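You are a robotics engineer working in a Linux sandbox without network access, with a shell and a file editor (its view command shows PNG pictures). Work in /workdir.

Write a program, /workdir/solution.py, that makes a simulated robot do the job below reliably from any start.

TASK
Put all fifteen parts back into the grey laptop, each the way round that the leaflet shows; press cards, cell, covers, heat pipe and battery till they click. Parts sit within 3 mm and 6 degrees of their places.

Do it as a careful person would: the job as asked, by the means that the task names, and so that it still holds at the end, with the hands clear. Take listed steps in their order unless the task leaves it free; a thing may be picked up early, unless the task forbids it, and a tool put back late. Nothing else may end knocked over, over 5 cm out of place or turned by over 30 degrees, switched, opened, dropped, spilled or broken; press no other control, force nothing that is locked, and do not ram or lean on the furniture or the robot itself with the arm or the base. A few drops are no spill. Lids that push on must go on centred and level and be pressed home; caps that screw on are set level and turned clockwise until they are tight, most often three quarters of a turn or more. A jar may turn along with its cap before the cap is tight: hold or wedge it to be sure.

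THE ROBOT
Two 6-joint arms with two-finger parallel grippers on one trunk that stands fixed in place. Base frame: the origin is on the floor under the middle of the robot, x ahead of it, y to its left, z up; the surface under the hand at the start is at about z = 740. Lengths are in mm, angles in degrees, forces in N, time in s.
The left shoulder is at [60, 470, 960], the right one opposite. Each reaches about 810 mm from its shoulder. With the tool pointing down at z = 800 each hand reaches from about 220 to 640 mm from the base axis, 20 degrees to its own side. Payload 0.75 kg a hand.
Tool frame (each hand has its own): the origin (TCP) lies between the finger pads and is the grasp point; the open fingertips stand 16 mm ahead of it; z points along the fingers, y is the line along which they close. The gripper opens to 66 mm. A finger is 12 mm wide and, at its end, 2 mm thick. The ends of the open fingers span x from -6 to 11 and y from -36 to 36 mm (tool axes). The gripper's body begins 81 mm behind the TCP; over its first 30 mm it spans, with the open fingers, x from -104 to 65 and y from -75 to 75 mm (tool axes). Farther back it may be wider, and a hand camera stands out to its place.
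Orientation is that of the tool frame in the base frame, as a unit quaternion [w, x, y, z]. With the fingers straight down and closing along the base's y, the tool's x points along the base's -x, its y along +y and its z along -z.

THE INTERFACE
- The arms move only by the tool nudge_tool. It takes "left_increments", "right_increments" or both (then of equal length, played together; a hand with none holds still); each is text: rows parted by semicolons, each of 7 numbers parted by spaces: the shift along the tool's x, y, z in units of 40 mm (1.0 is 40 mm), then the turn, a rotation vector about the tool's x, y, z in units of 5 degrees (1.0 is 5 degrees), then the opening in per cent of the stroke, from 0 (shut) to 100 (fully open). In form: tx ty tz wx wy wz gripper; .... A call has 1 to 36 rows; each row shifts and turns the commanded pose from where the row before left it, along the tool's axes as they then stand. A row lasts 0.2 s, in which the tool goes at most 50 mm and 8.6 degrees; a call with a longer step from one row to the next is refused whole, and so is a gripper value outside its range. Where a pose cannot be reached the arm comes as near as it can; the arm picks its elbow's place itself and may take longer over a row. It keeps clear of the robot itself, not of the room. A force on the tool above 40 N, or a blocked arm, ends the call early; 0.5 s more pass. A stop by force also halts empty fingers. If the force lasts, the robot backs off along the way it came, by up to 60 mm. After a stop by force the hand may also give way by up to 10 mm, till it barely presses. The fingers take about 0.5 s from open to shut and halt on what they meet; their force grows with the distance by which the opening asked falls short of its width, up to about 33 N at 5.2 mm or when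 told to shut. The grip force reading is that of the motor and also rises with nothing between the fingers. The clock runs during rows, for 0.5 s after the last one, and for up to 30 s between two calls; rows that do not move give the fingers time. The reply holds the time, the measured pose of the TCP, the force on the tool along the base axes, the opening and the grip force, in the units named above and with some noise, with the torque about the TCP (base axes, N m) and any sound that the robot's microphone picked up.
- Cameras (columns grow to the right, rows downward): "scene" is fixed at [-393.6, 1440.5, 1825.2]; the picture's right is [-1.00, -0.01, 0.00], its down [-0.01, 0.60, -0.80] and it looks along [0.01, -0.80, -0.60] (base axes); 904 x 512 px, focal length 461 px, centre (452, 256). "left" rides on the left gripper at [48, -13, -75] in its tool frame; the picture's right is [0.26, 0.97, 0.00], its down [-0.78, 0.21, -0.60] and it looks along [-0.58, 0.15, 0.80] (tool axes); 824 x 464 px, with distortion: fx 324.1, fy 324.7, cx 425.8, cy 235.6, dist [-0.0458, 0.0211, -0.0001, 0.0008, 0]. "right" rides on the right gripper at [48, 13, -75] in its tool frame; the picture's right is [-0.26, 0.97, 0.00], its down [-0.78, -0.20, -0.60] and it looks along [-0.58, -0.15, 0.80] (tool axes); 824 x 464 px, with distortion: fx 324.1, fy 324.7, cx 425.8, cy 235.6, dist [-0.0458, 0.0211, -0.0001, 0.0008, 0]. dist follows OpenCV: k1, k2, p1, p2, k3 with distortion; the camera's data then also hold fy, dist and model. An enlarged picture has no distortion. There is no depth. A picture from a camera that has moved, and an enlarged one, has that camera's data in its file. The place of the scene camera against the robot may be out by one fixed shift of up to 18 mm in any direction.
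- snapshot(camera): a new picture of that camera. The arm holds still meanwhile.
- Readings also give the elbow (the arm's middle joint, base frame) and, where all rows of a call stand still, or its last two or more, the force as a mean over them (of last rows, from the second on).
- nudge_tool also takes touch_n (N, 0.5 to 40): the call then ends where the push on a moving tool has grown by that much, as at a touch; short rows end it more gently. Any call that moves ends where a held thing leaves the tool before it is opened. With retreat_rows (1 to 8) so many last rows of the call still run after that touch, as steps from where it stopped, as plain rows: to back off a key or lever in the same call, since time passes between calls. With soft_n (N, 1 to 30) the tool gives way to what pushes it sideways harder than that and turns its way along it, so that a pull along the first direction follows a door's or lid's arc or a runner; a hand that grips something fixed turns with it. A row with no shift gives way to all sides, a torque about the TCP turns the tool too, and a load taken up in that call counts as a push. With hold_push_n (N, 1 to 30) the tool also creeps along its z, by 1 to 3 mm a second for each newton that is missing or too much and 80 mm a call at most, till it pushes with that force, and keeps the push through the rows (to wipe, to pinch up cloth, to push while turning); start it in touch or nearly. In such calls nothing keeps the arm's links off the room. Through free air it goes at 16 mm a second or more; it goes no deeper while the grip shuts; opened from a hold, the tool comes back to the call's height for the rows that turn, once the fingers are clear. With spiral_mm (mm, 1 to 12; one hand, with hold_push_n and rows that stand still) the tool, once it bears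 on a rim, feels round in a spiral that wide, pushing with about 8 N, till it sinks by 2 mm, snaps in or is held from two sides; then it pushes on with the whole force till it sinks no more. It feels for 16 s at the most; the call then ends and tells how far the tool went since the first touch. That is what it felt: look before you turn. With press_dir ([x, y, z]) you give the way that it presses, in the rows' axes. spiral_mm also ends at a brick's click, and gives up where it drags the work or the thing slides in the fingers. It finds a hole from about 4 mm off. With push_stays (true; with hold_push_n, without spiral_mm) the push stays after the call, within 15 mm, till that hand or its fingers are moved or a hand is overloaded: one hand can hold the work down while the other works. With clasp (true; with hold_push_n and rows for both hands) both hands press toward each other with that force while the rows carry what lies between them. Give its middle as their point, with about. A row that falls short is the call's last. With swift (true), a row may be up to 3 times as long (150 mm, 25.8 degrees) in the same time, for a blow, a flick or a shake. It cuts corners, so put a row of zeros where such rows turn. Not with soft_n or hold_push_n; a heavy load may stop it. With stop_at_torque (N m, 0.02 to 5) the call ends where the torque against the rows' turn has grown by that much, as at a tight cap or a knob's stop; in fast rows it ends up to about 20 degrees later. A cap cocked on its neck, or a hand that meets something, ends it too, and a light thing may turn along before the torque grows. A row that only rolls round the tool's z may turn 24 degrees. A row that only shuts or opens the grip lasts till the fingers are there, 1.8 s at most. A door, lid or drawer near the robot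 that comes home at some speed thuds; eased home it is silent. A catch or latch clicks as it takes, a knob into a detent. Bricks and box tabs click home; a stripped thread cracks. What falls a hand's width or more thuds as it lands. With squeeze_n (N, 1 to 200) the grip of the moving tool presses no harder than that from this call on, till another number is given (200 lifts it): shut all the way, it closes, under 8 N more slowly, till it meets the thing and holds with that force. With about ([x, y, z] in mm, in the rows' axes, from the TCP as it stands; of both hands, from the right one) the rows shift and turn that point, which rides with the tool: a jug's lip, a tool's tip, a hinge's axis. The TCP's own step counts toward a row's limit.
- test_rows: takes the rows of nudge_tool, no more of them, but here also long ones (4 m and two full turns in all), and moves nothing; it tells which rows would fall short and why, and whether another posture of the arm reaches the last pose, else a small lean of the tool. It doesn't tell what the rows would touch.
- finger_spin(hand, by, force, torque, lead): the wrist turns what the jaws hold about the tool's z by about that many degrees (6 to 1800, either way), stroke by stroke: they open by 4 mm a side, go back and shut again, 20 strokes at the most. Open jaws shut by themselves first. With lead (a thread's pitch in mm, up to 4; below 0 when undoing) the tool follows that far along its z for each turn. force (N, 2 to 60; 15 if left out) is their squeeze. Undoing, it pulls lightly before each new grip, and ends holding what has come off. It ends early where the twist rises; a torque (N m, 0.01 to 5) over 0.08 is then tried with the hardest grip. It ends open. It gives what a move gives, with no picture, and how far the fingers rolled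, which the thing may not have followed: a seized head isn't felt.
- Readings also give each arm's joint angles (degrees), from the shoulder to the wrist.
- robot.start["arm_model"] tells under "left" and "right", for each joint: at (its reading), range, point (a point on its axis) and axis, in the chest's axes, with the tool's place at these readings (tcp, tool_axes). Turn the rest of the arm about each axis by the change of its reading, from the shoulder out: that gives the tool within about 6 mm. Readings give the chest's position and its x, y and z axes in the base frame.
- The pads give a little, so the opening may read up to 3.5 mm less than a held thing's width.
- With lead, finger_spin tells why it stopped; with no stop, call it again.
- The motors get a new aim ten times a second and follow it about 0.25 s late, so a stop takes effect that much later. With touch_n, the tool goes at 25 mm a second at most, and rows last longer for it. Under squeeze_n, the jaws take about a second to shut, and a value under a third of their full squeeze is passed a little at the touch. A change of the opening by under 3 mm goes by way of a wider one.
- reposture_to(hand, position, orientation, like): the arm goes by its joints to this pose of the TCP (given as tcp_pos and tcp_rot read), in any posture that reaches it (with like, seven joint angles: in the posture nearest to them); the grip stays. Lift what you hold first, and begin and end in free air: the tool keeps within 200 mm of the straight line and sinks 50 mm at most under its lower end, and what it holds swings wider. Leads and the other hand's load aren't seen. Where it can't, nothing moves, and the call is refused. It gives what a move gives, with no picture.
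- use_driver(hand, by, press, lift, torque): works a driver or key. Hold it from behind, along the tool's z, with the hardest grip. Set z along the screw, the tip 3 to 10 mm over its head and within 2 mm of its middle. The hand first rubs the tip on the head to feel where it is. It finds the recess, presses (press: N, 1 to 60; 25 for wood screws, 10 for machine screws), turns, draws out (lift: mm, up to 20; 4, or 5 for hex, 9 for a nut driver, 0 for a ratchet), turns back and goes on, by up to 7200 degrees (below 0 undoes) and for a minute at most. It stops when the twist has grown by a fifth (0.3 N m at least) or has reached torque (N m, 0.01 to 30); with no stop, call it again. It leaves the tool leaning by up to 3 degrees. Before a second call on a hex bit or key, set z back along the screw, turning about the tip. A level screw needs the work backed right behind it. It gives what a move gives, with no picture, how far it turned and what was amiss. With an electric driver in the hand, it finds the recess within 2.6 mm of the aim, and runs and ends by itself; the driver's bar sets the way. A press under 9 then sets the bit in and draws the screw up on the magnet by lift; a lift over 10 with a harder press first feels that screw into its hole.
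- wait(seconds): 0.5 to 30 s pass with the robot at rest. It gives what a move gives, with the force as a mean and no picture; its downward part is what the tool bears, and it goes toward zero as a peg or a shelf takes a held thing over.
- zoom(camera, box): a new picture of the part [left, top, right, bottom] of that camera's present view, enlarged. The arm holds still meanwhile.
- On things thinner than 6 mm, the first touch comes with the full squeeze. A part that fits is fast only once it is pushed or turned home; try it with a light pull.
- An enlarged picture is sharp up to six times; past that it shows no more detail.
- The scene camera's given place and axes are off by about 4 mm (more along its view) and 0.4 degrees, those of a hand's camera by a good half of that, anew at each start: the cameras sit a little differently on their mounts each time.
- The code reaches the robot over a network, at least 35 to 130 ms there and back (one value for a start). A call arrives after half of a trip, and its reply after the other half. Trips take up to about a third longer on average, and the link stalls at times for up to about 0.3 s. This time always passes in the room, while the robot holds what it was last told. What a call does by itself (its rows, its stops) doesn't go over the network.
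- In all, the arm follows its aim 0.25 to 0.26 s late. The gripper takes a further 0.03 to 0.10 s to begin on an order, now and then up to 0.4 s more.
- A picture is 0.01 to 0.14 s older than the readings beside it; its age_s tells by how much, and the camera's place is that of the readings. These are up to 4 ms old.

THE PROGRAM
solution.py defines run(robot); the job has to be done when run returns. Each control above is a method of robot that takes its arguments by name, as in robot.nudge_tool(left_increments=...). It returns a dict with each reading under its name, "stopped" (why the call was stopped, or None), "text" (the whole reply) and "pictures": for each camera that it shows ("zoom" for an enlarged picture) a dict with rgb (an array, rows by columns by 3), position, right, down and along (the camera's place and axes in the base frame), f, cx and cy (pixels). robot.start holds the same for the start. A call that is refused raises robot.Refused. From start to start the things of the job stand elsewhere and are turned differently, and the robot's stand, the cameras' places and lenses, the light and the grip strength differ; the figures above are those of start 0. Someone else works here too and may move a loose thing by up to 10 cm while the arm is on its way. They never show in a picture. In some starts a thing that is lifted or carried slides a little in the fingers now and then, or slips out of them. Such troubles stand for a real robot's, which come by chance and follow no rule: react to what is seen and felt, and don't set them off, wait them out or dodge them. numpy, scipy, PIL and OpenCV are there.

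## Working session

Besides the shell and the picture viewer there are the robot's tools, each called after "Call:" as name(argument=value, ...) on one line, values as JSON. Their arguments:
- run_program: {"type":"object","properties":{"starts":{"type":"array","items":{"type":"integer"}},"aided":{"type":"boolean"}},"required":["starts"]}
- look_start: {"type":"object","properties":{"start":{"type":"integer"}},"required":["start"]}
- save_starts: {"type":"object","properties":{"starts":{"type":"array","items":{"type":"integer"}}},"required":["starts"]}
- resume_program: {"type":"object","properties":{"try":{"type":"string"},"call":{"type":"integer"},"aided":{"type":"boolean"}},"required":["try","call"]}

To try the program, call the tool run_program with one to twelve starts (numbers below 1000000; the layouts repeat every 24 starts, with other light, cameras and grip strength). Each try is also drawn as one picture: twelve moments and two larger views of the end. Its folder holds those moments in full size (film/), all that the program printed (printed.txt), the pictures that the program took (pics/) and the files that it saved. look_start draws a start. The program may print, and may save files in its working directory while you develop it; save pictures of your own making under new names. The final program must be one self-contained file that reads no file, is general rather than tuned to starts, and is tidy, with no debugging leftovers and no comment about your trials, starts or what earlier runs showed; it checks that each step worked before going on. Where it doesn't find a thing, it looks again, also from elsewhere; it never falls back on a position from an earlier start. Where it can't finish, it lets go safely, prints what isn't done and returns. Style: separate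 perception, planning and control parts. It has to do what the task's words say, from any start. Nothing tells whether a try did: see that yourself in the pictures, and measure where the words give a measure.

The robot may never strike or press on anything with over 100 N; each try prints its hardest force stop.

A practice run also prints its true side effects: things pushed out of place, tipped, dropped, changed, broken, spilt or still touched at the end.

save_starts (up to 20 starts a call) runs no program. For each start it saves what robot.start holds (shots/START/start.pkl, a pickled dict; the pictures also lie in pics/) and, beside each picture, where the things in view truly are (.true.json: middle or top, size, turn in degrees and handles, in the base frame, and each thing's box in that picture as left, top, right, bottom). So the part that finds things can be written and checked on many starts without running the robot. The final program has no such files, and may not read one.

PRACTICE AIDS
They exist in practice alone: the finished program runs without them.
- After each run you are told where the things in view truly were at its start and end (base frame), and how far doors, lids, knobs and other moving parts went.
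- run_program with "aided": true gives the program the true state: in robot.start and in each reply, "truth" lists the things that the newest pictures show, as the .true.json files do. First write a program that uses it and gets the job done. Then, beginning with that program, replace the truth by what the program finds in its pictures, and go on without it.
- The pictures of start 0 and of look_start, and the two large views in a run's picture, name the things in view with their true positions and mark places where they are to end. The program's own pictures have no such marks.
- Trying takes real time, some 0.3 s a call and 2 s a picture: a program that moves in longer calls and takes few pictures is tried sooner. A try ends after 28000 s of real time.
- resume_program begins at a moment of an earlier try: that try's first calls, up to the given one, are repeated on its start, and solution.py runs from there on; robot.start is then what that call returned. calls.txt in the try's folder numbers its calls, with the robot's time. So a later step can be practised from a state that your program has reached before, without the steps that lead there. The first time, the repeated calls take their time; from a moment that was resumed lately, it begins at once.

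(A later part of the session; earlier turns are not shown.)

Call:
run_program(starts=[142,106,107,108,109,110,111,112,113,114,115,116])

```text
start 142: the program ran to its end; ended at 819 s after 528 calls; force stops 0; side effects: none; picture: runs/025_start142/film.png
truly, at the start (base frame, mm): laptop touchpad middle [365.0, 360.0, 754.0], turned -90.0 degrees; laptop speaker middle [590.0, 272.0, 745.0], turned 1.0 degrees; laptop speaker middle [483.0, -484.0, 748.0], turned 133.0 degrees; cooling fan middle [365.0, 240.0, 749.0], turned -86.0 degrees; cooling fan middle [679.0, -372.0, 744.0], turned 172.0 degrees; green memory module middle [357.0, -304.0, 754.0], turned -85.0 degrees; green memory module middle [363.0, -408.0, 754.0], turned -89.0 degrees; black drive card middle [445.0, 363.0, 754.0], turned -88.0 degrees; white wireless card middle [512.0, 225.0, 754.0], turned -90.0 degrees; clock cell middle [512.0, 290.0, 754.0], turned -90.0 degrees; red port board middle [517.0, -347.0, 756.0], turned -84.0 degrees; copper heat pipe middle [256.0, -58.0, 754.0], turned -88.0 degrees; blue heat spreader middle [445.0, 250.0, 754.0], turned -92.0 degrees; perforated shield middle [253.0, -438.0, 749.0], turned 64.0 degrees; slim battery middle [230.0, 296.0, 748.0], turned -96.0 degrees; pipe rest middle [262.0, -58.0, 747.0], turned -88.0 degrees
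truly, at the end (base frame, mm): laptop touchpad middle [375.0, -20.0, 751.0], turned -90.0 degrees; laptop speaker middle [372.0, 116.0, 754.0], turned 90.0 degrees; laptop speaker middle [373.0, -156.0, 754.0], turned 90.0 degrees; cooling fan middle [510.0, 100.0, 753.0], turned -90.0 degrees; cooling fan middle [511.0, -140.0, 753.0], turned -90.0 degrees; black drive card middle [429.0, 84.0, 755.0], turned -90.0 degrees; white wireless card middle [429.0, -66.0, 755.0], turned -90.0 degrees; clock cell middle [429.0, -6.0, 755.0], turned 75.0 degrees; red port board middle [435.0, -161.0, 758.0], turned -90.0 degrees; copper heat pipe middle [529.0, -20.0, 755.0], turned -90.0 degrees; blue heat spreader middle [429.0, 88.0, 760.0], turned -90.0 degrees; perforated shield middle [473.0, -20.0, 755.0], turned -90.0 degrees; slim battery middle [375.0, -20.0, 759.0], turned -90.0 degrees; narrow parts board middle [392.0, -354.0, 746.0], turned -87.0 degrees; folded blue t-shirt middle [425.0, 793.0, 769.0], turned -89.0 degrees; wide parts board middle [415.0, 305.0, 746.0], turned -89.0 degrees
819 all fifteen parts are fitted

start 106: the program ran to its end; ended at 881 s after 626 calls; force stops 0; side effects: none; picture: runs/025_start106/film.png
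truly, at the start (base frame, mm): laptop touchpad middle [425.0, 457.0, 754.0], turned -90.0 degrees; laptop speaker middle [737.0, 385.0, 745.0], turned 15.0 degrees; laptop speaker middle [579.0, -448.0, 745.0], turned 78.0 degrees; cooling fan middle [439.0, 315.0, 749.0], turned -162.0 degrees; cooling fan middle [275.0, -172.0, 749.0], turned -119.0 degrees; green memory module middle [406.0, -221.0, 754.0], turned -87.0 degrees; green memory module middle [408.0, -325.0, 754.0], turned -91.0 degrees; black drive card middle [505.0, 460.0, 754.0], turned -88.0 degrees; white wireless card middle [573.0, 323.0, 754.0], turned -90.0 degrees; clock cell middle [572.0, 387.0, 754.0], turned -90.0 degrees; red port board middle [564.0, -269.0, 756.0], turned -86.0 degrees; copper heat pipe middle [309.0, 52.0, 754.0], turned -85.0 degrees; blue heat spreader middle [505.0, 347.0, 754.0], turned -92.0 degrees; perforated shield middle [314.0, -325.0, 749.0], turned -72.0 degrees; slim battery middle [339.0, 478.0, 749.0], turned -97.0 degrees; wide parts board middle [460.0, 402.0, 746.0], turned -90.0 degrees
truly, at the end (base frame, mm): laptop touchpad middle [426.0, 30.0, 751.0], turned -90.0 degrees; laptop speaker middle [423.0, 166.0, 754.0], turned -90.0 degrees; laptop speaker middle [423.0, -106.0, 754.0], turned 90.0 degrees; cooling fan middle [561.0, 150.0, 753.0], turned -90.0 degrees; cooling fan middle [561.0, -90.0, 753.0], turned -90.0 degrees; black drive card middle [479.0, 134.0, 755.0], turned -90.0 degrees; white wireless card middle [479.0, -16.0, 755.0], turned -90.0 degrees; clock cell middle [479.0, 44.0, 755.0], turned 95.0 degrees; red port board middle [485.0, -111.0, 758.0], turned -90.0 degrees; copper heat pipe middle [579.0, 30.0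, 755.0], turned -90.0 degrees; blue heat spreader middle [479.0, 138.0, 760.0], turned -90.0 degrees; perforated shield middle [523.0, 30.0, 755.0], turned 90.0 degrees; slim battery middle [425.0, 30.0, 759.0], turned -90.0 degrees; wide parts board middle [460.0, 402.0, 746.0], turned -90.0 degrees; touchpad bracket middle [415.0, -830.0, 756.0], turned -92.0 degrees; narrow parts board middle [439.0, -272.0, 746.0], turned -89.0 degrees
881 all fifteen parts are fitted

start 107: the program ran to its end; ended at 691 s after 491 calls; force stops 0; side effects: none; picture: runs/025_start107/film.png
truly, at the start (base frame, mm): laptop touchpad middle [410.0, 442.0, 754.0], turned -105.0 degrees; laptop speaker middle [564.0, 374.0, 750.0], turned 71.0 degrees; laptop speaker middle [223.0, -265.0, 748.0], turned -80.0 degrees; cooling fan middle [379.0, 326.0, 749.0], turned -101.0 degrees; cooling fan middle [605.0, -395.0, 744.0], turned -101.0 degrees; green memory module middle [368.0, -233.0, 754.0], turned -88.0 degrees; green memory module middle [368.0, -337.0, 754.0], turned -92.0 degrees; black drive card middle [488.0, 424.0, 754.0], turned -103.0 degrees; white wireless card middle [517.0, 273.0, 754.0], turned -105.0 degrees; clock cell middle [534.0, 336.0, 754.0], turned -105.0 degrees; copper heat pipe middle [262.0, 43.0, 754.0], turned -83.0 degrees; blue heat spreader middle [459.0, 315.0, 754.0], turned -107.0 degrees; perforated shield middle [305.0, -248.0, 749.0], turned 86.0 degrees; slim battery middle [275.0, 375.0, 749.0], turned 78.0 degrees; pipe rest middle [268.0, 44.0, 747.0], turned -83.0 degrees; grey laptop middle [448.0, 30.0, 750.0], turned -90.0 degrees
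truly, at the end (base frame, mm): laptop touchpad middle [375.0, 30.0, 751.0], turned -90.0 degrees; laptop speaker middle [373.0, 166.0, 754.0], turned -90.0 degrees; laptop speaker middle [373.0, -106.0, 754.0], turned 90.0 degrees; cooling fan middle [511.0, 150.0, 753.0], turned -90.0 degrees; cooling fan middle [511.0, -90.0, 753.0], turned -90.0 degrees; black drive card middle [429.0, 134.0, 755.0], turned -90.0 degrees; white wireless card middle [429.0, -16.0, 755.0], turned -90.0 degrees; clock cell middle [429.0, 44.0, 755.0], turned 70.0 degrees; red port board middle [435.0, -111.0, 758.0], turned -90.0 degrees; copper heat pipe middle [529.0, 30.0, 755.0], turned -90.0 degrees; blue heat spreader middle [429.0, 138.0, 760.0], turned -90.0 degrees; perforated shield middle [473.0, 30.0, 755.0], turned -90.0 degrees; slim battery middle [375.0, 30.0, 759.0], turned -90.0 degrees; wide parts board middle [430.0, 380.0, 746.0], turned -105.0 degrees; narrow parts board middle [400.0, -285.0, 746.0], turned -90.0 degrees; folded blue t-shirt middle [425.0, 843.0, 769.0], turned -89.0 degrees
691 all fifteen parts are fitted

start 108: the program ran to its end; ended at 814 s after 569 calls; force stops 0; side effects: none; picture: runs/025_start108/film.png
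truly, at the start (base frame, mm): laptop touchpad middle [415.0, 460.0, 754.0], turned -90.0 degrees; laptop speaker middle [597.0, 521.0, 750.0], turned -47.0 degrees; laptop speaker middle [581.0, -211.0, 750.0], turned -65.0 degrees; cooling fan middle [714.0, 381.0, 744.0], turned -100.0 degrees; cooling fan middle [501.0, -407.0, 747.0], turned -90.0 degrees; green memory module middle [496.0, -221.0, 754.0], turned -92.0 degrees; green memory module middle [489.0, -325.0, 754.0], turned -96.0 degrees; black drive card middle [495.0, 463.0, 754.0], turned -88.0 degrees; white wireless card middle [562.0, 325.0, 754.0], turned -90.0 degrees; clock cell middle [562.0, 390.0, 754.0], turned -90.0 degrees; red port board middle [649.0, -284.0, 756.0], turned -91.0 degrees; copper heat pipe middle [320.0, 101.0, 754.0], turned -91.0 degrees; blue heat spreader middle [495.0, 350.0, 754.0], turned -92.0 degrees; perforated shield middle [410.0, -210.0, 749.0], turned 77.0 degrees; slim battery middle [309.0, 466.0, 749.0], turned 84.0 degrees; pipe rest middle [326.0, 101.0, 747.0], turned -91.0 degrees
truly, at the end (base frame, mm): laptop touchpad middle [423.0, 80.0, 751.0], turned -90.0 degrees; laptop speaker middle [421.0, 217.0, 754.0], turned 90.0 degrees; laptop speaker middle [420.0, -55.0, 754.0], turned -90.0 degrees; cooling fan middle [559.0, 200.0, 753.0], turned -90.0 degrees; cooling fan middle [558.0, -40.0, 753.0], turned -90.0 degrees; black drive card middle [477.0, 184.0, 755.0], turned -90.0 degrees; white wireless card middle [477.0, 34.0, 755.0], turned -90.0 degrees; clock cell middle [477.0, 94.0, 755.0], turned 82.0 degrees; red port board middle [482.0, -61.0, 758.0], turned -89.0 degrees; copper heat pipe middle [577.0, 80.0, 755.0],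 turned -90.0 degrees; blue heat spreader middle [477.0, 188.0, 760.0], turned -91.0 degrees; perforated shield middle [521.0, 80.0, 755.0], turned 90.0 degrees; slim battery middle [423.0, 81.0, 759.0], turned -90.0 degrees; wide parts board middle [450.0, 405.0, 746.0], turned -90.0 degrees; touchpad bracket middle [415.0, -780.0, 756.0], turned -92.0 degrees; parts board middle [460.0, -780.0, 746.0], turned -90.0 degrees
728 battery: stopped in row 30 (left hand): the held thing left the tool; the commanded pose is now the measured o
754 battery: stopped in row 1 (left hand): the held thing left the tool; the commanded pose is now the measured on
814 all fifteen parts are fitted

start 109: the program ran to its end; ended at 774 s after 534 calls; force stops 0; side effects: none; picture: runs/025_start109/film.png
truly, at the start (base frame, mm): laptop touchpad middle [453.0, 507.0, 754.0], turned -90.0 degrees; laptop speaker middle [637.0, 632.0, 745.0], turned 19.0 degrees; laptop speaker middle [558.0, -276.0, 750.0], turned 158.0 degrees; cooling fan middle [448.0, 410.0, 749.0], turned 168.0 degrees; cooling fan middle [662.0, -313.0, 749.0], turned -86.0 degrees; green memory module middle [516.0, -140.0, 754.0], turned -92.0 degrees; green memory module middle [508.0, -243.0, 754.0], turned -96.0 degrees; black drive card middle [533.0, 509.0, 754.0], turned -88.0 degrees; white wireless card middle [599.0, 370.0, 754.0], turned -90.0 degrees; clock cell middle [599.0, 435.0, 754.0], turned -90.0 degrees; red port board middle [669.0, -203.0, 756.0], turned -91.0 degrees; copper heat pipe middle [349.0, 117.0, 754.0], turned -93.0 degrees; blue heat spreader middle [532.0, 396.0, 754.0], turned -92.0 degrees; perforated shield middle [435.0, -155.0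, 749.0], turned 97.0 degrees; slim battery middle [346.0, 431.0, 749.0], turned 106.0 degrees; pipe rest middle [355.0, 116.0, 747.0], turned -93.0 degrees
truly, at the end (base frame, mm): laptop touchpad middle [450.0, 156.0, 751.0], turned -90.0 degrees; laptop speaker middle [450.0, 291.0, 754.0], turned -91.0 degrees; laptop speaker middle [447.0, 19.0, 754.0], turned 89.0 degrees; cooling fan middle [588.0, 274.0, 753.0], turned -91.0 degrees; cooling fan middle [585.0, 34.0, 753.0], turned -91.0 degrees; black drive card middle [506.0, 259.0, 755.0], turned -91.0 degrees; white wireless card middle [504.0, 109.0, 755.0], turned -90.0 degrees; clock cell middle [505.0, 169.0, 755.0], turned -104.0 degrees; red port board middle [509.0, 14.0, 758.0], turned -91.0 degrees; copper heat pipe middle [604.0, 154.0, 755.0], turned -90.0 degrees; blue heat spreader middle [506.0, 263.0, 760.0], turned -91.0 degrees; perforated shield middle [548.0, 154.0, 755.0], turned 89.0 degrees; slim battery middle [450.0, 155.0, 759.0], turned -91.0 degrees; wide parts board middle [488.0, 451.0, 746.0], turned -90.0 degrees; touchpad bracket middle [465.0, -730.0, 756.0], turned -92.0 degrees; parts board middle [510.0, -730.0, 746.0], turned -90.0 degrees
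774 all fifteen parts are fitted

start 110: the program ran to its end; ended at 1155 s after 721 calls; force stops 0; side effects: none; picture: runs/025_start110/film.png
truly, at the start (base frame, mm): laptop touchpad middle [465.0, 360.0, 754.0], turned -90.0 degrees; laptop speaker middle [587.0, 471.0, 745.0], turned -85.0 degrees; laptop speaker middle [478.0, -497.0, 748.0], turned -144.0 degrees; cooling fan middle [664.0, 236.0, 749.0], turned 2.0 degrees; cooling fan middle [582.0, -460.0, 749.0], turned 179.0 degrees; green memory module middle [489.0, -314.0, 754.0], turned -91.0 degrees; green memory module middle [484.0, -418.0, 754.0], turned -95.0 degrees; black drive card middle [545.0, 363.0, 754.0], turned -88.0 degrees; white wireless card middle [612.0, 225.0, 754.0], turned -90.0 degrees; clock cell middle [612.0, 290.0, 754.0], turned -90.0 degrees; red port board middle [643.0, -374.0, 756.0], turned -90.0 degrees; copper heat pipe middle [355.0, -36.0, 754.0], turned -95.0 degrees; blue heat spreader middle [545.0, 250.0, 754.0], turned -92.0 degrees; perforated shield middle [364.0, -290.0, 749.0], turned -75.0 degrees; slim battery middle [344.0, 263.0, 749.0], turned -89.0 degrees; pipe rest middle [361.0, -36.0, 747.0], turned -95.0 degrees
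truly, at the end (base frame, mm): laptop touchpad middle [446.0, -47.0, 751.0], turned -90.0 degrees; laptop speaker middle [443.0, 89.0, 754.0], turned -90.0 degrees; laptop speaker middle [445.0, -184.0, 754.0], turned 90.0 degrees; cooling fan middle [581.0, 73.0, 753.0], turned -89.0 degrees; cooling fan middle [583.0, -166.0, 753.0], turned -90.0 degrees; black drive card middle [499.0, 57.0, 755.0], turned -90.0 degrees; white wireless card middle [501.0, -93.0, 755.0], turned -90.0 degrees; clock cell middle [500.0, -33.0, 755.0], turned -97.0 degrees; red port board middle [507.0, -188.0, 758.0], turned -90.0 degrees; copper heat pipe middle [609.0, -45.0, 757.0], turned -89.0 degrees; blue heat spreader middle [499.0, 61.0, 760.0], turned -90.0 degrees; perforated shield middle [544.0, -46.0, 755.0], turned 90.0 degrees; slim battery middle [446.0, -47.0, 759.0], turned -90.0 degrees; narrow parts board middle [518.0, -368.0, 746.0], turned -93.0 degrees; folded blue t-shirt middle [525.0, 793.0, 769.0], turned -89.0 degrees; wide parts board middle [500.0, 305.0, 746.0], turned -90.0 degrees
858 heat pipe: stopped in row 2 (right hand): the held thing left the tool; the commanded pose is now the measured
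1155 not fitted: heat pipe

start 111: the program ran to its end; ended at 1332 s after 795 calls; force stops 0; side effects: none; picture: runs/025_start111/film.png
truly, at the start (base frame, mm): laptop touchpad middle [415.0, 460.0, 754.0], turned -90.0 degrees; laptop speaker middle [679.0, 346.0, 745.0], turned 78.0 degrees; laptop speaker middle [287.0, -264.0, 748.0], turned -143.0 degrees; cooling fan middle [399.0, 306.0, 749.0], turned -19.0 degrees; cooling fan middle [562.0, -164.0, 749.0], turned -124.0 degrees; green memory module middle [422.0, -226.0, 754.0], turned -77.0 degrees; green memory module middle [442.0, -328.0, 754.0], turned -81.0 degrees; black drive card middle [495.0, 463.0, 754.0], turned -88.0 degrees; white wireless card middle [562.0, 325.0, 754.0], turned -90.0 degrees; clock cell middle [562.0, 390.0, 754.0], turned -90.0 degrees; red port board middle [586.0, -246.0, 756.0], turned -76.0 degrees; copper heat pipe middle [314.0, 94.0, 754.0], turned -88.0 degrees; blue heat spreader middle [495.0, 350.0, 754.0], turned -92.0 degrees; perforated shield middle [586.0, -347.0, 749.0], turned 156.0 degrees; slim battery middle [282.0, 457.0, 748.0], turned -87.0 degrees; pipe rest middle [320.0, 94.0, 747.0], turned -88.0 degrees
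truly, at the end (base frame, mm): laptop touchpad middle [425.0, 80.0, 751.0], turned -90.0 degrees; laptop speaker middle [423.0, 216.0, 754.0], turned -90.0 degrees; laptop speaker middle [423.0, -56.0, 754.0], turned 90.0 degrees; cooling fan middle [561.0, 200.0, 753.0], turned -90.0 degrees; cooling fan middle [561.0, -40.0, 753.0], turned -90.0 degrees; green memory module middle [495.0, -124.0, 750.0], turned -63.0 degrees; green memory module middle [523.0, 119.0, 755.0], turned -90.0 degrees; black drive card middle [479.0, 184.0, 755.0], turned -90.0 degrees; white wireless card middle [479.0, 34.0, 755.0], turned -90.0 degrees; clock cell middle [479.0, 94.0, 755.0], turned 79.0 degrees; red port board middle [485.0, -61.0, 758.0], turned -90.0 degrees; copper heat pipe middle [579.0, 80.0, 755.0], turned -90.0 degrees; blue heat spreader middle [479.0, 188.0, 760.0], turned -90.0 degrees; slim battery middle [425.0, 80.0, 759.0], turned -90.0 degrees; wide parts board middle [450.0, 405.0, 746.0], turned -90.0 degrees; touchpad bracket middle [415.0, -780.0, 756.0], turned -92.0 degrees
105 speaker: the speaker is no longer where it was
313 memory module: stopped in row 11 (right hand): the held thing left the tool; the commanded pose is now the mea
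345 putting the memory module back
387 putting the memory module back
389 memory module: stopped in row 4 (left hand): the held thing left the tool; the commanded pose is now the measu
861 no memory module is in sight
1307 no memory module is in sight
1332 not fitted: memory module, shield

start 112: the program ran to its end; ended at 658 s after 476 calls; force stops 0; side effects: none; picture: runs/025_start112/film.png
truly, at the start (base frame, mm): laptop touchpad middle [358.0, 402.0, 754.0], turned -88.0 degrees; laptop speaker middle [282.0, 515.0, 745.0], turned -57.0 degrees; laptop speaker middle [213.0, -217.0, 748.0], turned 158.0 degrees; cooling fan middle [696.0, 237.0, 744.0], turned 52.0 degrees; cooling fan middle [610.0, -224.0, 744.0], turned 169.0 degrees; green memory module middle [355.0, -242.0, 754.0], turned -88.0 degrees; green memory module middle [355.0, -346.0, 754.0], turned -92.0 degrees; black drive card middle [438.0, 408.0, 754.0], turned -86.0 degrees; white wireless card middle [510.0, 273.0, 754.0], turned -88.0 degrees; clock cell middle [507.0, 338.0, 754.0], turned -88.0 degrees; red port board middle [512.0, -295.0, 756.0], turned -87.0 degrees; copper heat pipe middle [255.0, 41.0, 754.0], turned -84.0 degrees; blue heat spreader middle [442.0, 295.0, 754.0], turned -90.0 degrees; perforated shield middle [264.0, -390.0, 749.0], turned -82.0 degrees; slim battery middle [275.0, 344.0, 749.0], turned -88.0 degrees; wide parts board middle [395.0, 348.0, 746.0], turned -88.0 degrees
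truly, at the end (base frame, mm): laptop touchpad middle [375.0, 30.0, 751.0], turned -90.0 degrees; laptop speaker middle [373.0, 166.0, 754.0], turned 90.0 degrees; laptop speaker middle [373.0, -106.0, 754.0], turned 91.0 degrees; cooling fan middle [511.0, 150.0, 753.0], turned -90.0 degrees; cooling fan middle [510.0, -90.0, 753.0], turned -90.0 degrees; black drive card middle [429.0, 134.0, 755.0], turned -90.0 degrees; white wireless card middle [429.0, -16.0, 755.0], turned -90.0 degrees; clock cell middle [429.0, 44.0, 755.0], turned -4.0 degrees; red port board middle [435.0, -111.0, 758.0], turned -90.0 degrees; copper heat pipe middle [529.0, 30.0, 755.0], turned -90.0 degrees; blue heat spreader middle [429.0, 138.0, 760.0], turned -90.0 degrees; perforated shield middle [473.0, 30.0, 755.0], turned -90.0 degrees; slim battery middle [375.0, 30.0, 759.0], turned -90.0 degrees; wide parts board middle [395.0, 348.0, 746.0], turned -88.0 degrees; narrow parts board middle [387.0, -294.0, 746.0], turned -90.0 degrees; green touchpad middle [455.0, -830.0, 754.0], turned -87.0 degrees
658 all fifteen parts are fitted

start 113: the program ran to its end; ended at 788 s after 526 calls; force stops 0; side effects: none; picture: runs/025_start113/film.png
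truly, at the start (base frame, mm): laptop touchpad middle [409.0, 300.0, 754.0], turned -93.0 degrees; laptop speaker middle [551.0, 422.0, 745.0], turned 158.0 degrees; laptop speaker middle [394.0, -566.0, 745.0], turned -56.0 degrees; cooling fan middle [414.0, 461.0, 744.0], turned -126.0 degrees; cooling fan middle [533.0, -512.0, 747.0], turned 12.0 degrees; green memory module middle [438.0, -320.0, 754.0], turned -91.0 degrees; green memory module middle [433.0, -424.0, 754.0], turned -95.0 degrees; black drive card middle [489.0, 299.0, 754.0], turned -91.0 degrees; white wireless card middle [549.0, 158.0, 754.0], turned -93.0 degrees; red port board middle [593.0, -380.0, 756.0], turned -90.0 degrees; copper heat pipe middle [287.0, -45.0, 754.0], turned -88.0 degrees; blue heat spreader middle [484.0, 186.0, 754.0], turned -95.0 degrees; perforated shield middle [301.0, -300.0, 747.0], turned -101.0 degrees; slim battery middle [316.0, 256.0, 749.0], turned 74.0 degrees; wide parts board middle [441.0, 244.0, 746.0], turned -93.0 degrees; pipe rest middle [293.0, -45.0, 747.0], turned -88.0 degrees
truly, at the end (base frame, mm): laptop touchpad middle [425.0, -70.0, 751.0], turned -90.0 degrees; laptop speaker middle [423.0, 66.0, 754.0], turned -90.0 degrees; laptop speaker middle [422.0, -206.0, 754.0], turned -90.0 degrees; cooling fan middle [561.0, 50.0, 753.0], turned -90.0 degrees; cooling fan middle [561.0, -190.0, 753.0], turned -90.0 degrees; black drive card middle [479.0, 34.0, 755.0], turned -90.0 degrees; white wireless card middle [479.0, -116.0, 755.0], turned -90.0 degrees; red port board middle [485.0, -211.0, 758.0], turned -90.0 degrees; copper heat pipe middle [579.0, -70.0, 755.0], turned -90.0 degrees; blue heat spreader middle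 [479.0, 38.0, 760.0], turned -90.0 degrees; perforated shield middle [523.0, -70.0, 755.0], turned 90.0 degrees; slim battery middle [425.0, -70.0, 759.0], turned -90.0 degrees; folded blue t-shirt middle [475.0, 743.0, 769.0], turned -89.0 degrees; narrow parts board middle [468.0, -374.0, 746.0], turned -93.0 degrees; folded grey t-shirt middle [471.0, 733.0, 749.0], turned -91.0 degrees; wide parts board middle [441.0, 244.0, 746.0], turned -93.0 degrees
203 fan: stopped in row 8 (left hand): the held thing left the tool; the commanded pose is now the measured one
788 all fifteen parts are fitted

start 114: the program ran to its end; ended at 819 s after 570 calls; force stops 0; side effects: none; picture: runs/025_start114/film.png
truly, at the start (base frame, mm): laptop touchpad middle [367.0, 467.0, 754.0], turned -96.0 degrees; laptop speaker middle [529.0, 491.0, 750.0], turned 113.0 degrees; laptop speaker middle [498.0, -182.0, 750.0], turned 63.0 degrees; cooling fan middle [565.0, 311.0, 748.0], turned -84.0 degrees; cooling fan middle [713.0, -190.0, 744.0], turned 92.0 degrees; green memory module middle [348.0, -200.0, 754.0], turned -89.0 degrees; green memory module middle [346.0, -304.0, 754.0], turned -93.0 degrees; black drive card middle [447.0, 462.0, 754.0], turned -94.0 degrees; white wireless card middle [499.0, 317.0, 754.0], turned -96.0 degrees; clock cell middle [506.0, 382.0, 754.0], turned -96.0 degrees; red port board middle [504.0, -256.0, 756.0], turned -88.0 degrees; copper heat pipe middle [263.0, 98.0, 754.0], turned -92.0 degrees; blue heat spreader middle [435.0, 349.0, 754.0], turned -98.0 degrees; perforated shield middle [276.0, -375.0, 748.0], turned -85.0 degrees; slim battery middle [277.0, 421.0, 749.0], turned -96.0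 degrees; wide parts board middle [396.0, 408.0, 746.0], turned -96.0 degrees
truly, at the end (base frame, mm): laptop touchpad middle [375.0, 80.0, 751.0], turned -90.0 degrees; laptop speaker middle [373.0, 216.0, 754.0], turned -90.0 degrees; laptop speaker middle [373.0, -56.0, 754.0], turned -90.0 degrees; cooling fan middle [511.0, 200.0, 753.0], turned -90.0 degrees; cooling fan middle [511.0, -40.0, 753.0], turned -90.0 degrees; black drive card middle [429.0, 184.0, 755.0], turned -90.0 degrees; white wireless card middle [429.0, 34.0, 755.0], turned -90.0 degrees; clock cell middle [429.0, 94.0, 755.0], turned -25.0 degrees; red port board middle [435.0, -61.0, 758.0], turned -91.0 degrees; copper heat pipe middle [529.0, 80.0, 755.0], turned -90.0 degrees; blue heat spreader middle [429.0, 188.0, 760.0], turned -90.0 degrees; perforated shield middle [473.0, 80.0, 755.0], turned -90.0 degrees; slim battery middle [375.0, 80.0, 759.0], turned -90.0 degrees; wide parts board middle [396.0, 408.0, 746.0], turned -96.0 degrees; green touchpad middle [455.0, -780.0, 754.0], turned -87.0 degrees; touchpad bracket middle [365.0, -780.0, 756.0], turned -92.0 degrees
819 all fifteen parts are fitted

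start 115: the program ran to its end; ended at 755 s after 557 calls; force stops 0; side effects: none; picture: runs/025_start115/film.png
truly, at the start (base frame, mm): laptop touchpad middle [496.0, 466.0, 754.0], turned -101.0 degrees; laptop speaker middle [675.0, 168.0, 745.0], turned -164.0 degrees; laptop speaker middle [599.0, -167.0, 745.0], turned 89.0 degrees; cooling fan middle [474.0, 348.0, 749.0], turned -97.0 degrees; cooling fan middle [538.0, -472.0, 748.0], turned 122.0 degrees; green memory module middle [424.0, -267.0, 754.0], turned -100.0 degrees; green memory module middle [403.0, -369.0, 754.0], turned -104.0 degrees; black drive card middle [575.0, 454.0, 754.0], turned -99.0 degrees; white wireless card middle [616.0, 306.0, 754.0], turned -101.0 degrees; clock cell middle [628.0, 370.0, 754.0], turned -101.0 degrees; red port board middle [568.0, -349.0, 756.0], turned -99.0 degrees; copper heat pipe middle [307.0, 52.0, 754.0], turned -83.0 degrees; blue heat spreader middle [555.0, 343.0, 754.0], turned -103.0 degrees; perforated shield middle [322.0, -255.0, 749.0], turned -103.0 degrees; slim battery middle [402.0, 427.0, 749.0], turned -101.0 degrees; wide parts board middle [520.0, 405.0, 746.0], turned -101.0 degrees
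truly, at the end (base frame, mm): laptop touchpad middle [425.0, 30.0, 751.0], turned -90.0 degrees; laptop speaker middle [423.0, 166.0, 754.0], turned -90.0 degrees; laptop speaker middle [423.0, -106.0, 754.0], turned 90.0 degrees; cooling fan middle [560.0, 151.0, 753.0], turned -90.0 degrees; cooling fan middle [561.0, -90.0, 753.0], turned -90.0 degrees; black drive card middle [479.0, 134.0, 755.0], turned -90.0 degrees; white wireless card middle [479.0, -16.0, 755.0], turned -91.0 degrees; clock cell middle [479.0, 44.0, 755.0], turned -140.0 degrees; red port board middle [485.0, -111.0, 758.0], turned -89.0 degrees; copper heat pipe middle [579.0, 30.0, 755.0], turned -90.0 degrees; blue heat spreader middle [479.0, 138.0, 760.0], turned -90.0 degrees; perforated shield middle [523.0, 30.0, 755.0], turned -90.0 degrees; slim battery middle [425.0, 30.0, 759.0], turned -90.0 degrees; wide parts board middle [520.0, 405.0, 746.0], turned -101.0 degrees; narrow parts board middle [445.0, -324.0, 746.0], turned -102.0 degrees; touchpad bracket middle [415.0, -830.0, 756.0], turned -92.0 degrees
755 all fifteen parts are fitted

start 116: the program ran to its end; ended at 681 s after 460 calls; force stops 0; side effects: none; picture: runs/025_start116/film.png
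truly, at the start (base frame, mm): laptop touchpad middle [373.0, 412.0, 754.0], turned -77.0 degrees; laptop speaker middle [539.0, 493.0, 750.0], turned -90.0 degrees; laptop speaker middle [458.0, -256.0, 750.0], turned 155.0 degrees; cooling fan middle [394.0, 307.0, 749.0], turned 28.0 degrees; cooling fan middle [451.0, -458.0, 748.0], turned -179.0 degrees; green memory module middle [388.0, -285.0, 754.0], turned -88.0 degrees; green memory module middle [388.0, -389.0, 754.0], turned -92.0 degrees; black drive card middle [450.0, 433.0, 754.0], turned -75.0 degrees; white wireless card middle [546.0, 313.0, 754.0], turned -77.0 degrees; clock cell middle [532.0, 377.0, 754.0], turned -77.0 degrees; red port board middle [545.0, -338.0, 756.0], turned -87.0 degrees; copper heat pipe middle [265.0, 6.0, 754.0], turned -91.0 degrees; blue heat spreader middle [475.0, 323.0, 754.0], turned -79.0 degrees; perforated shield middle [257.0, -377.0, 748.0], turned 82.0 degrees; slim battery middle [302.0, 340.0, 749.0], turned -77.0 degrees; pipe rest middle [271.0, 6.0, 747.0], turned -91.0 degrees
truly, at the end (base frame, mm): laptop touchpad middle [375.0, 30.0, 751.0], turned -90.0 degrees; laptop speaker middle [373.0, 166.0, 754.0], turned 90.0 degrees; laptop speaker middle [372.0, -107.0, 754.0], turned 90.0 degrees; cooling fan middle [511.0, 149.0, 753.0], turned -91.0 degrees; cooling fan middle [510.0, -90.0, 753.0], turned -90.0 degrees; black drive card middle [429.0, 134.0, 755.0], turned -90.0 degrees; white wireless card middle [429.0, -16.0, 755.0], turned -90.0 degrees; clock cell middle [429.0, 44.0, 755.0], turned 91.0 degrees; red port board middle [435.0, -111.0, 758.0], turned -90.0 degrees; copper heat pipe middle [529.0, 30.0, 755.0], turned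 -90.0 degrees; blue heat spreader middle [429.0, 138.0, 760.0], turned -91.0 degrees; perforated shield middle [473.0, 30.0, 755.0], turned 90.0 degrees; slim battery middle [375.0, 30.0, 759.0], turned -90.0 degrees; wide parts board middle [419.0, 366.0, 746.0], turned -77.0 degrees; narrow parts board middle [420.0, -337.0, 746.0], turned -90.0 degrees; folded blue t-shirt middle [425.0, 843.0, 769.0], turned -89.0 degrees
228 fan: stopped in row 2 (left hand): the held thing left the tool; the commanded pose is now the measured one
494 shield: stopped in row 7 (right hand): the held thing left the tool; the commanded pose is now the measured on
681 all fifteen parts are fitted
```

```bash
cd /workdir; cat runs/025_start110/notes.txt | cut -c1-220 | tail -90; echo; cat runs/025_start110/printed.txt | tail -20
```

```text
 984.4 #607     laptop 164 0.72 2340 [ 0.32  0.   -0.46] [-0.19 -0.15 -0.  ] z 750.6
 984.4 #608     sight 165 0.92 461 [ 0.02 -0.04 -0.93] [ 1.8  -0.1  -0.02] at [602.3 -36.9 755.6] tilt 0.8
 984.4 #608     laptop 165 0.73 2383 [-0.11 -0.02 -0.25] [-0.2  -0.15 -0.  ] z 750.4
 984.4 #608   LIES heat pipe [ 0.03  0.16 -0.65] [ 1.82 -0.1  -0.01] 
 984.4 #608 == FAILED 13
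 996.1 #611     sight 166 0.83 603 [ 1.33  0.72 -0.24] [ 1.99  0.06 -0.03] at [446.7 -40.5 748.1] tilt 1.8
 996.1 #611     laptop 166 0.81 1022 [ 1.18  0.72 -0.59] [ 0.88 -0.6  -0.  ] z 749.8
 996.1 #611   LIES touchpad [0.18 0.12 1.68] [0.9  0.51 0.11] 
 996.1 #611 == bay 14 battery state 15
 996.1 #611 PICK battery [340. 270. 745.] left cost 0.6 pitch 27 spin 0 width 56 at [3. 0. 5.]
1006.8 #614     sight 167 0.91 589 [ 0.45 -2.25 -0.87] [-0.5   0.31 -0.44] at [340.  267.8 743.7] tilt 0.6
1006.8 #614     sight 167 0.65 621 [ 1.8  -5.65  4.16] [-0.29 -0.12 -0.36] at [341.3 264.4 748.7] tilt 0.3
1008.9 #616     sight 168 0.93 485 [-0.1  -0.23  0.31] [ 0.33 -0.35 -0.02] at [339.9 267.6 744. ] tilt 0.2
1010.3 #617     creep 1 [ 0.1 -3.3  1.2 -0.5 -0.2  0. ] -> [ 0.5  0.7 -0.7  0.6 -0.5 -0.2] 0.9
1011.7 #619     sight 169 0.93 429 [ 0.09 -0.21 -0.1 ] [-0.26 -0.31  0.09] at [340.  267.4 743.9] tilt 0.6
1013.0 #620     creep 1 [-0.8  1.8 -3.1 -0.3  0.6 -0.1] -> [ 0.6  0.5 -0.5 -1.9  0.8 -0.1] 1.6
1016.0 #623     inhand 170 1.00 372 [-0.3  -0.11  0.6 ] [-0.09 -0.39  0.02] at [339.8 267.6 766.2] tilt 0.7
1016.0 #623   held gap 55.6 tip in part [[-0.7, 0.3, 3.1], [8.4, 0.3, 7.3]] turn [-0.1  2.3 -0.1]
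1020.4 #625     inhand 171 0.98 371 [-0.07  0.04 -0.04] [-0.27  0.14  0.02] at [443.5 -37.7 777.2] tilt 0.9
1020.4 #625     laptop 171 0.77 1084 [-0.3   0.05 -2.03] [ 1.55  0.3  -0.  ] z 747.8
1020.4 #625   land at [  0.  -70.    2.6] 0 standoff -2.2
1022.1 #627     inhand 172 0.91 369 [0.12 0.01 0.17] [ 0.38 -0.06 -0.12] at [450.  -43.6 757.4] tilt 2.3
1022.1 #627     laptop 172 0.90 598 [-2.17  0.49  2.68] [-0.16 -0.1  -0.  ] z 750.4
1022.1 #627     off [3.62 5.33 4.15] [2.48 0.06 0.4 ]
1027.0 #631     creep 4 [-4.4  2.4  3.3 -0.4  2.2 -0.4] -> [ 0.8 -0.3  2.2 -1.9  0.5  0.2] 1.1
1028.3 #633     inhand 173 0.97 388 [-0.07 -0.12 -0.23] [ 0.17 -1.03  0.1 ] at [444.1 -40.8 756.6] tilt 0.8
1028.3 #633     laptop 173 0.82 614 [ 0.82 -0.31 -1.39] [ 1.02 -0.09 -0.  ] z 749.0
1028.3 #633     off [ 0.41 -1.13  6.27] [-0.48  0.65  0.13]
1028.3 #633   landed [ 0.41 -1.13  6.27] [-0.48  0.65  0.13] 
1031.9 #636     sight 174 0.87 564 [0.59 0.67 3.16] [-1.17  0.5  -0.2 ] at [445.9 -39.7 753.6] tilt 0.4
1031.9 #636     laptop 174 0.73 1811 [0.38 0.17 0.68] [ 0.64  0.03 -0.  ] z 749.7
1031.9 #636   LIES battery [-0.54  0.24  2.01] [-0.78  0.37 -0.22] 
1036.6 #638     creep 0 [-1.1  0.3  1.  -0.1  0.1 -0.3] -> [-1.1  0.3  1.  -0.1  0.1 -0.3] 1.2
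1039.0 #640     heard snap stopped None nudge_tool
1039.0 #640     lean 6 [  2.23 -68.2   15.72] [11.1, -14.4, 8.3]
1040.1 #641     lean 0 [  2.26 -68.25  15.9 ] [1.9, -1.8, 5.5]
1043.4 #644     sight 175 0.86 571 [ 0.08 -0.07 -1.06] [-0.14  0.05  0.03] at [446.  -39.8 752.5] tilt 0.5
1043.4 #644     laptop 175 0.72 1311 [0.27 0.5  0.14] [ 0.32  0.24 -0.  ] z 749.9
1043.4 #644   LIES battery [ 0.58 -0.21 -1.58] [ 0.18 -0.16  0.04] latched
1043.4 #644 == done 14
1046.1 #646     sight 176 0.94 325 [ 1.05 -1.59 -0.3 ] [ 0.18 -0.03  0.09] at [441.4  96.1 747.4] tilt 0.5
1046.1 #646     laptop 176 0.80 1217 [ 0.15 -1.33  0.26] [ 0.33 -0.22  0.  ] z 750.1
1046.1 #646   LIES speaker [0.35 0.72 0.56] [0.17 0.43 0.16] latched
1054.2 #649     sight 177 0.94 325 [ 2.06  2.22 -0.03] [0.28 0.06 0.27] at [ 448.6 -176.5  747.9] tilt 0.6
1054.2 #649     laptop 177 0.71 625 [1.81 2.24 0.47] [ 0.74  0.1  -0.  ] z 750.6
1054.2 #649   LIES speaker [0.07 0.3  0.77] [-0.13 -0.25  0.3 ] latched
1054.2 #649 == bay 13 heat pipe state 16
1058.1 #651     sight 178 0.91 553 [-0.04  0.17 -0.98] [ 1.46 -0.26  0.07] at [602.3 -36.7 755.9] tilt 1.0
1058.1 #651     laptop 178 0.76 3052 [-2.37 -2.22 -0.45] [-0.04  0.04  0.  ] z 750.2
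1062.1 #653     creep 0 [ 0.8 -0.9 -1.7 -0.6 -0.2  0.3] -> [ 0.8 -0.9 -1.7 -0.6 -0.2  0.3] 1.5
1066.2 #656   STROKE right [-7.35  0.95  0.  ] went [-8.02  0.91 -5.25 -1.81  1.11 -0.05] [-22.4, -18.5, 12.2]
1069.7 #659     sight 179 0.87 524 [ 4.85 -1.4  -1.74] [ 1.24  0.13 -0.41] at [599.8 -37.2 755.3] tilt 2.2
1069.7 #659     laptop 179 0.76 2936 [0.11 0.15 0.2 ] [-0.04  0.01 -0.  ] z 750.4
1069.7 #660     sight 180 0.88 524 [ 0.11  0.1  -0.1 ] [ 0.57 -0.   -0.  ] at [599.9 -37.1 755.2] tilt 2.8
1069.7 #660     laptop 180 0.76 2961 [0.04 0.11 0.11] [-0.    0.02 -0.  ] z 750.5
1069.7 #660   LIES heat pipe [ 0.01  0.06 -0.27] [ 0.54 -0.01 -0.01] 
1073.2 #662     sight 181 0.93 566 [-0.04 -0.07 -0.75] [-0.42  0.15  0.03] at [599.8 -37.1 755.3] tilt 2.4
1073.2 #662     laptop 181 0.76 3114 [-0.21 -0.14 -0.14] [-0.12  0.08  0.  ] z 750.3
1081.4 #668     creep 4 [-1.2 -0.6 -2.8 -0.1  0.2 -0.3] -> [-1.7 -1.3 -4.  -1.  -0.3  1.1] 2.9
1088.2 #673   STROKE right [-7.13 -0.68  0.  ] went [ -7.09   1.   -11.74  -1.31   0.89   0.7 ] [-0.9, 1.6, 2.4]
1091.5 #676     sight 182 0.84 541 [10.61  1.23 -2.43] [-0.11  1.05 -3.53] at [603.3 -36.6 754. ] tilt 2.8
1091.5 #676     laptop 182 0.77 3112 [ 0.25 -0.1  -0.14] [-0.13 -0.05 -0.  ] z 750.2
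1091.5 #677     sight 183 0.83 541 [-0.07 -0.03  0.26] [-0.74  0.06  0.01] at [603.2 -36.6 754.3] tilt 2.2
1091.5 #677     laptop 183 0.76 3192 [ 0.05 -0.   -0.12] [-0.15 -0.07  0.  ] z 750.1
1091.5 #677   LIES heat pipe [ 0.02 -0.1   0.41] [-0.72  0.08  0.02] 
1095.1 #679     sight 184 0.87 540 [ 0.01 -0.28 -1.16] [ 0.12 -0.09 -0.03] at [603.2 -36.9 754.6] tilt 2.4
1095.1 #679     laptop 184 0.75 2962 [-0.11 -0.23  0.23] [-0.02 -0.09  0.  ] z 750.3
1103.3 #685     creep 4 [-0.9 -1.1  1.5 -0.1  0.  -0.4] -> [ 0.8  2.1  4.8  0.3 -2.1  0.5] 3.3
1108.6 #689   STROKE right [-10.45  -1.03   0.  ] went [-10.86  -1.47  -5.35  -1.57   0.58  -0.39] [-25.6, -20.7, 11.2]
1112.2 #692     sight 185 0.89 530 [ 9.51  1.31 -0.17] [ 0.9  -1.    1.46] at [602.3 -36.6 755.5] tilt 2.9
1112.2 #692     laptop 185 0.76 3008 [ 0.26  0.44 -0.01] [-0.07  0.02  0.  ] z 750.3
1112.2 #693     sight 186 0.89 537 [ 0.11 -0.02 -0.32] [ 0.37 -0.05 -0.02] at [602.4 -36.6 755.2] tilt 3.2
1112.2 #693     laptop 186 0.76 3134 [ 0.04  0.   -0.15] [-0.05 -0.   -0.  ] z 750.1
1112.2 #693   LIES heat pipe [ 0.02  0.07 -0.2 ] [ 0.35 -0.03 -0.02] 
1115.5 #695     sight 187 0.92 545 [-0.38 -0.07 -1.13] [-0.35 -0.08  0.03] at [602.  -36.7 755.3] tilt 2.9
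1115.5 #695     laptop 187 0.75 2962 [-0.48 -0.21  0.08] [-0.02 -0.01  0.  ] z 750.2
1120.7 #698     creep 1 [-0.8 -1.9 -2.3 -0.2  0.3  0.1] -> [ 0.2  0.8  1.1  0.5 -0.2 -0. ] 1.0
1127.3 #703   STROKE right [-9.04 -1.08  0.  ] went [-11.86   1.05  -1.64  -1.29  -0.11  -0.06] [12.8, 8.7, -2.2]
1130.7 #706     sight 188 0.85 542 [ 6.93  0.87 -2.16] [ 0.45 -0.61  4.18] at [599.9 -36.9 754.2] tilt 3.4
1130.7 #706     laptop 188 0.76 3013 [ 0.14 -0.16 -0.2 ] [-0.09 -0.04  0.  ] z 750.0
1130.7 #707     sight 189 0.86 542 [ 0.1  -0.05 -0.38] [ 0.35 -0.02  0.  ] at [600.  -37.  753.8] tilt 3.7
1130.7 #707     laptop 189 0.76 3115 [ 0.05 -0.04 -0.2 ] [-0.11 -0.05 -0.  ] z 749.8
1130.7 #707   LIES heat pipe [ 0.01  0.04 -0.15] [ 0.37 -0.    0.  ] 
1134.1 #709     sight 190 0.87 543 [ 0.13  0.42 -1.06] [-0.09  0.03  0.02] at [600.1 -36.6 754.4] tilt 3.7
1134.1 #709     laptop 190 0.74 2961 [0.1  0.43 0.42] [0.   0.01 0.  ] z 750.2
1141.2 #714     creep 3 [-1.6  0.3 -2.8 -0.2  0.2  0.2] -> [-0.7  0.1 -0.1  0.   0.2 -0.3] 0.7
1146.4 #718   STROKE right [-7.44 -1.58  0.  ] went [-7.67 -3.17 -5.41 -1.65  0.65  0.03] [-9.5, -8.9, 10.5]
1148.2 #719 == FAILED 13
1154.6 #721 !! not fitted: heat pipe
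1154.6 #721 cpu 196 views 191

858 heat pipe: stopped in row 2 (right hand): the held thing left the tool; the commanded pose is now the measured
1155 not fitted: heat pipe
```

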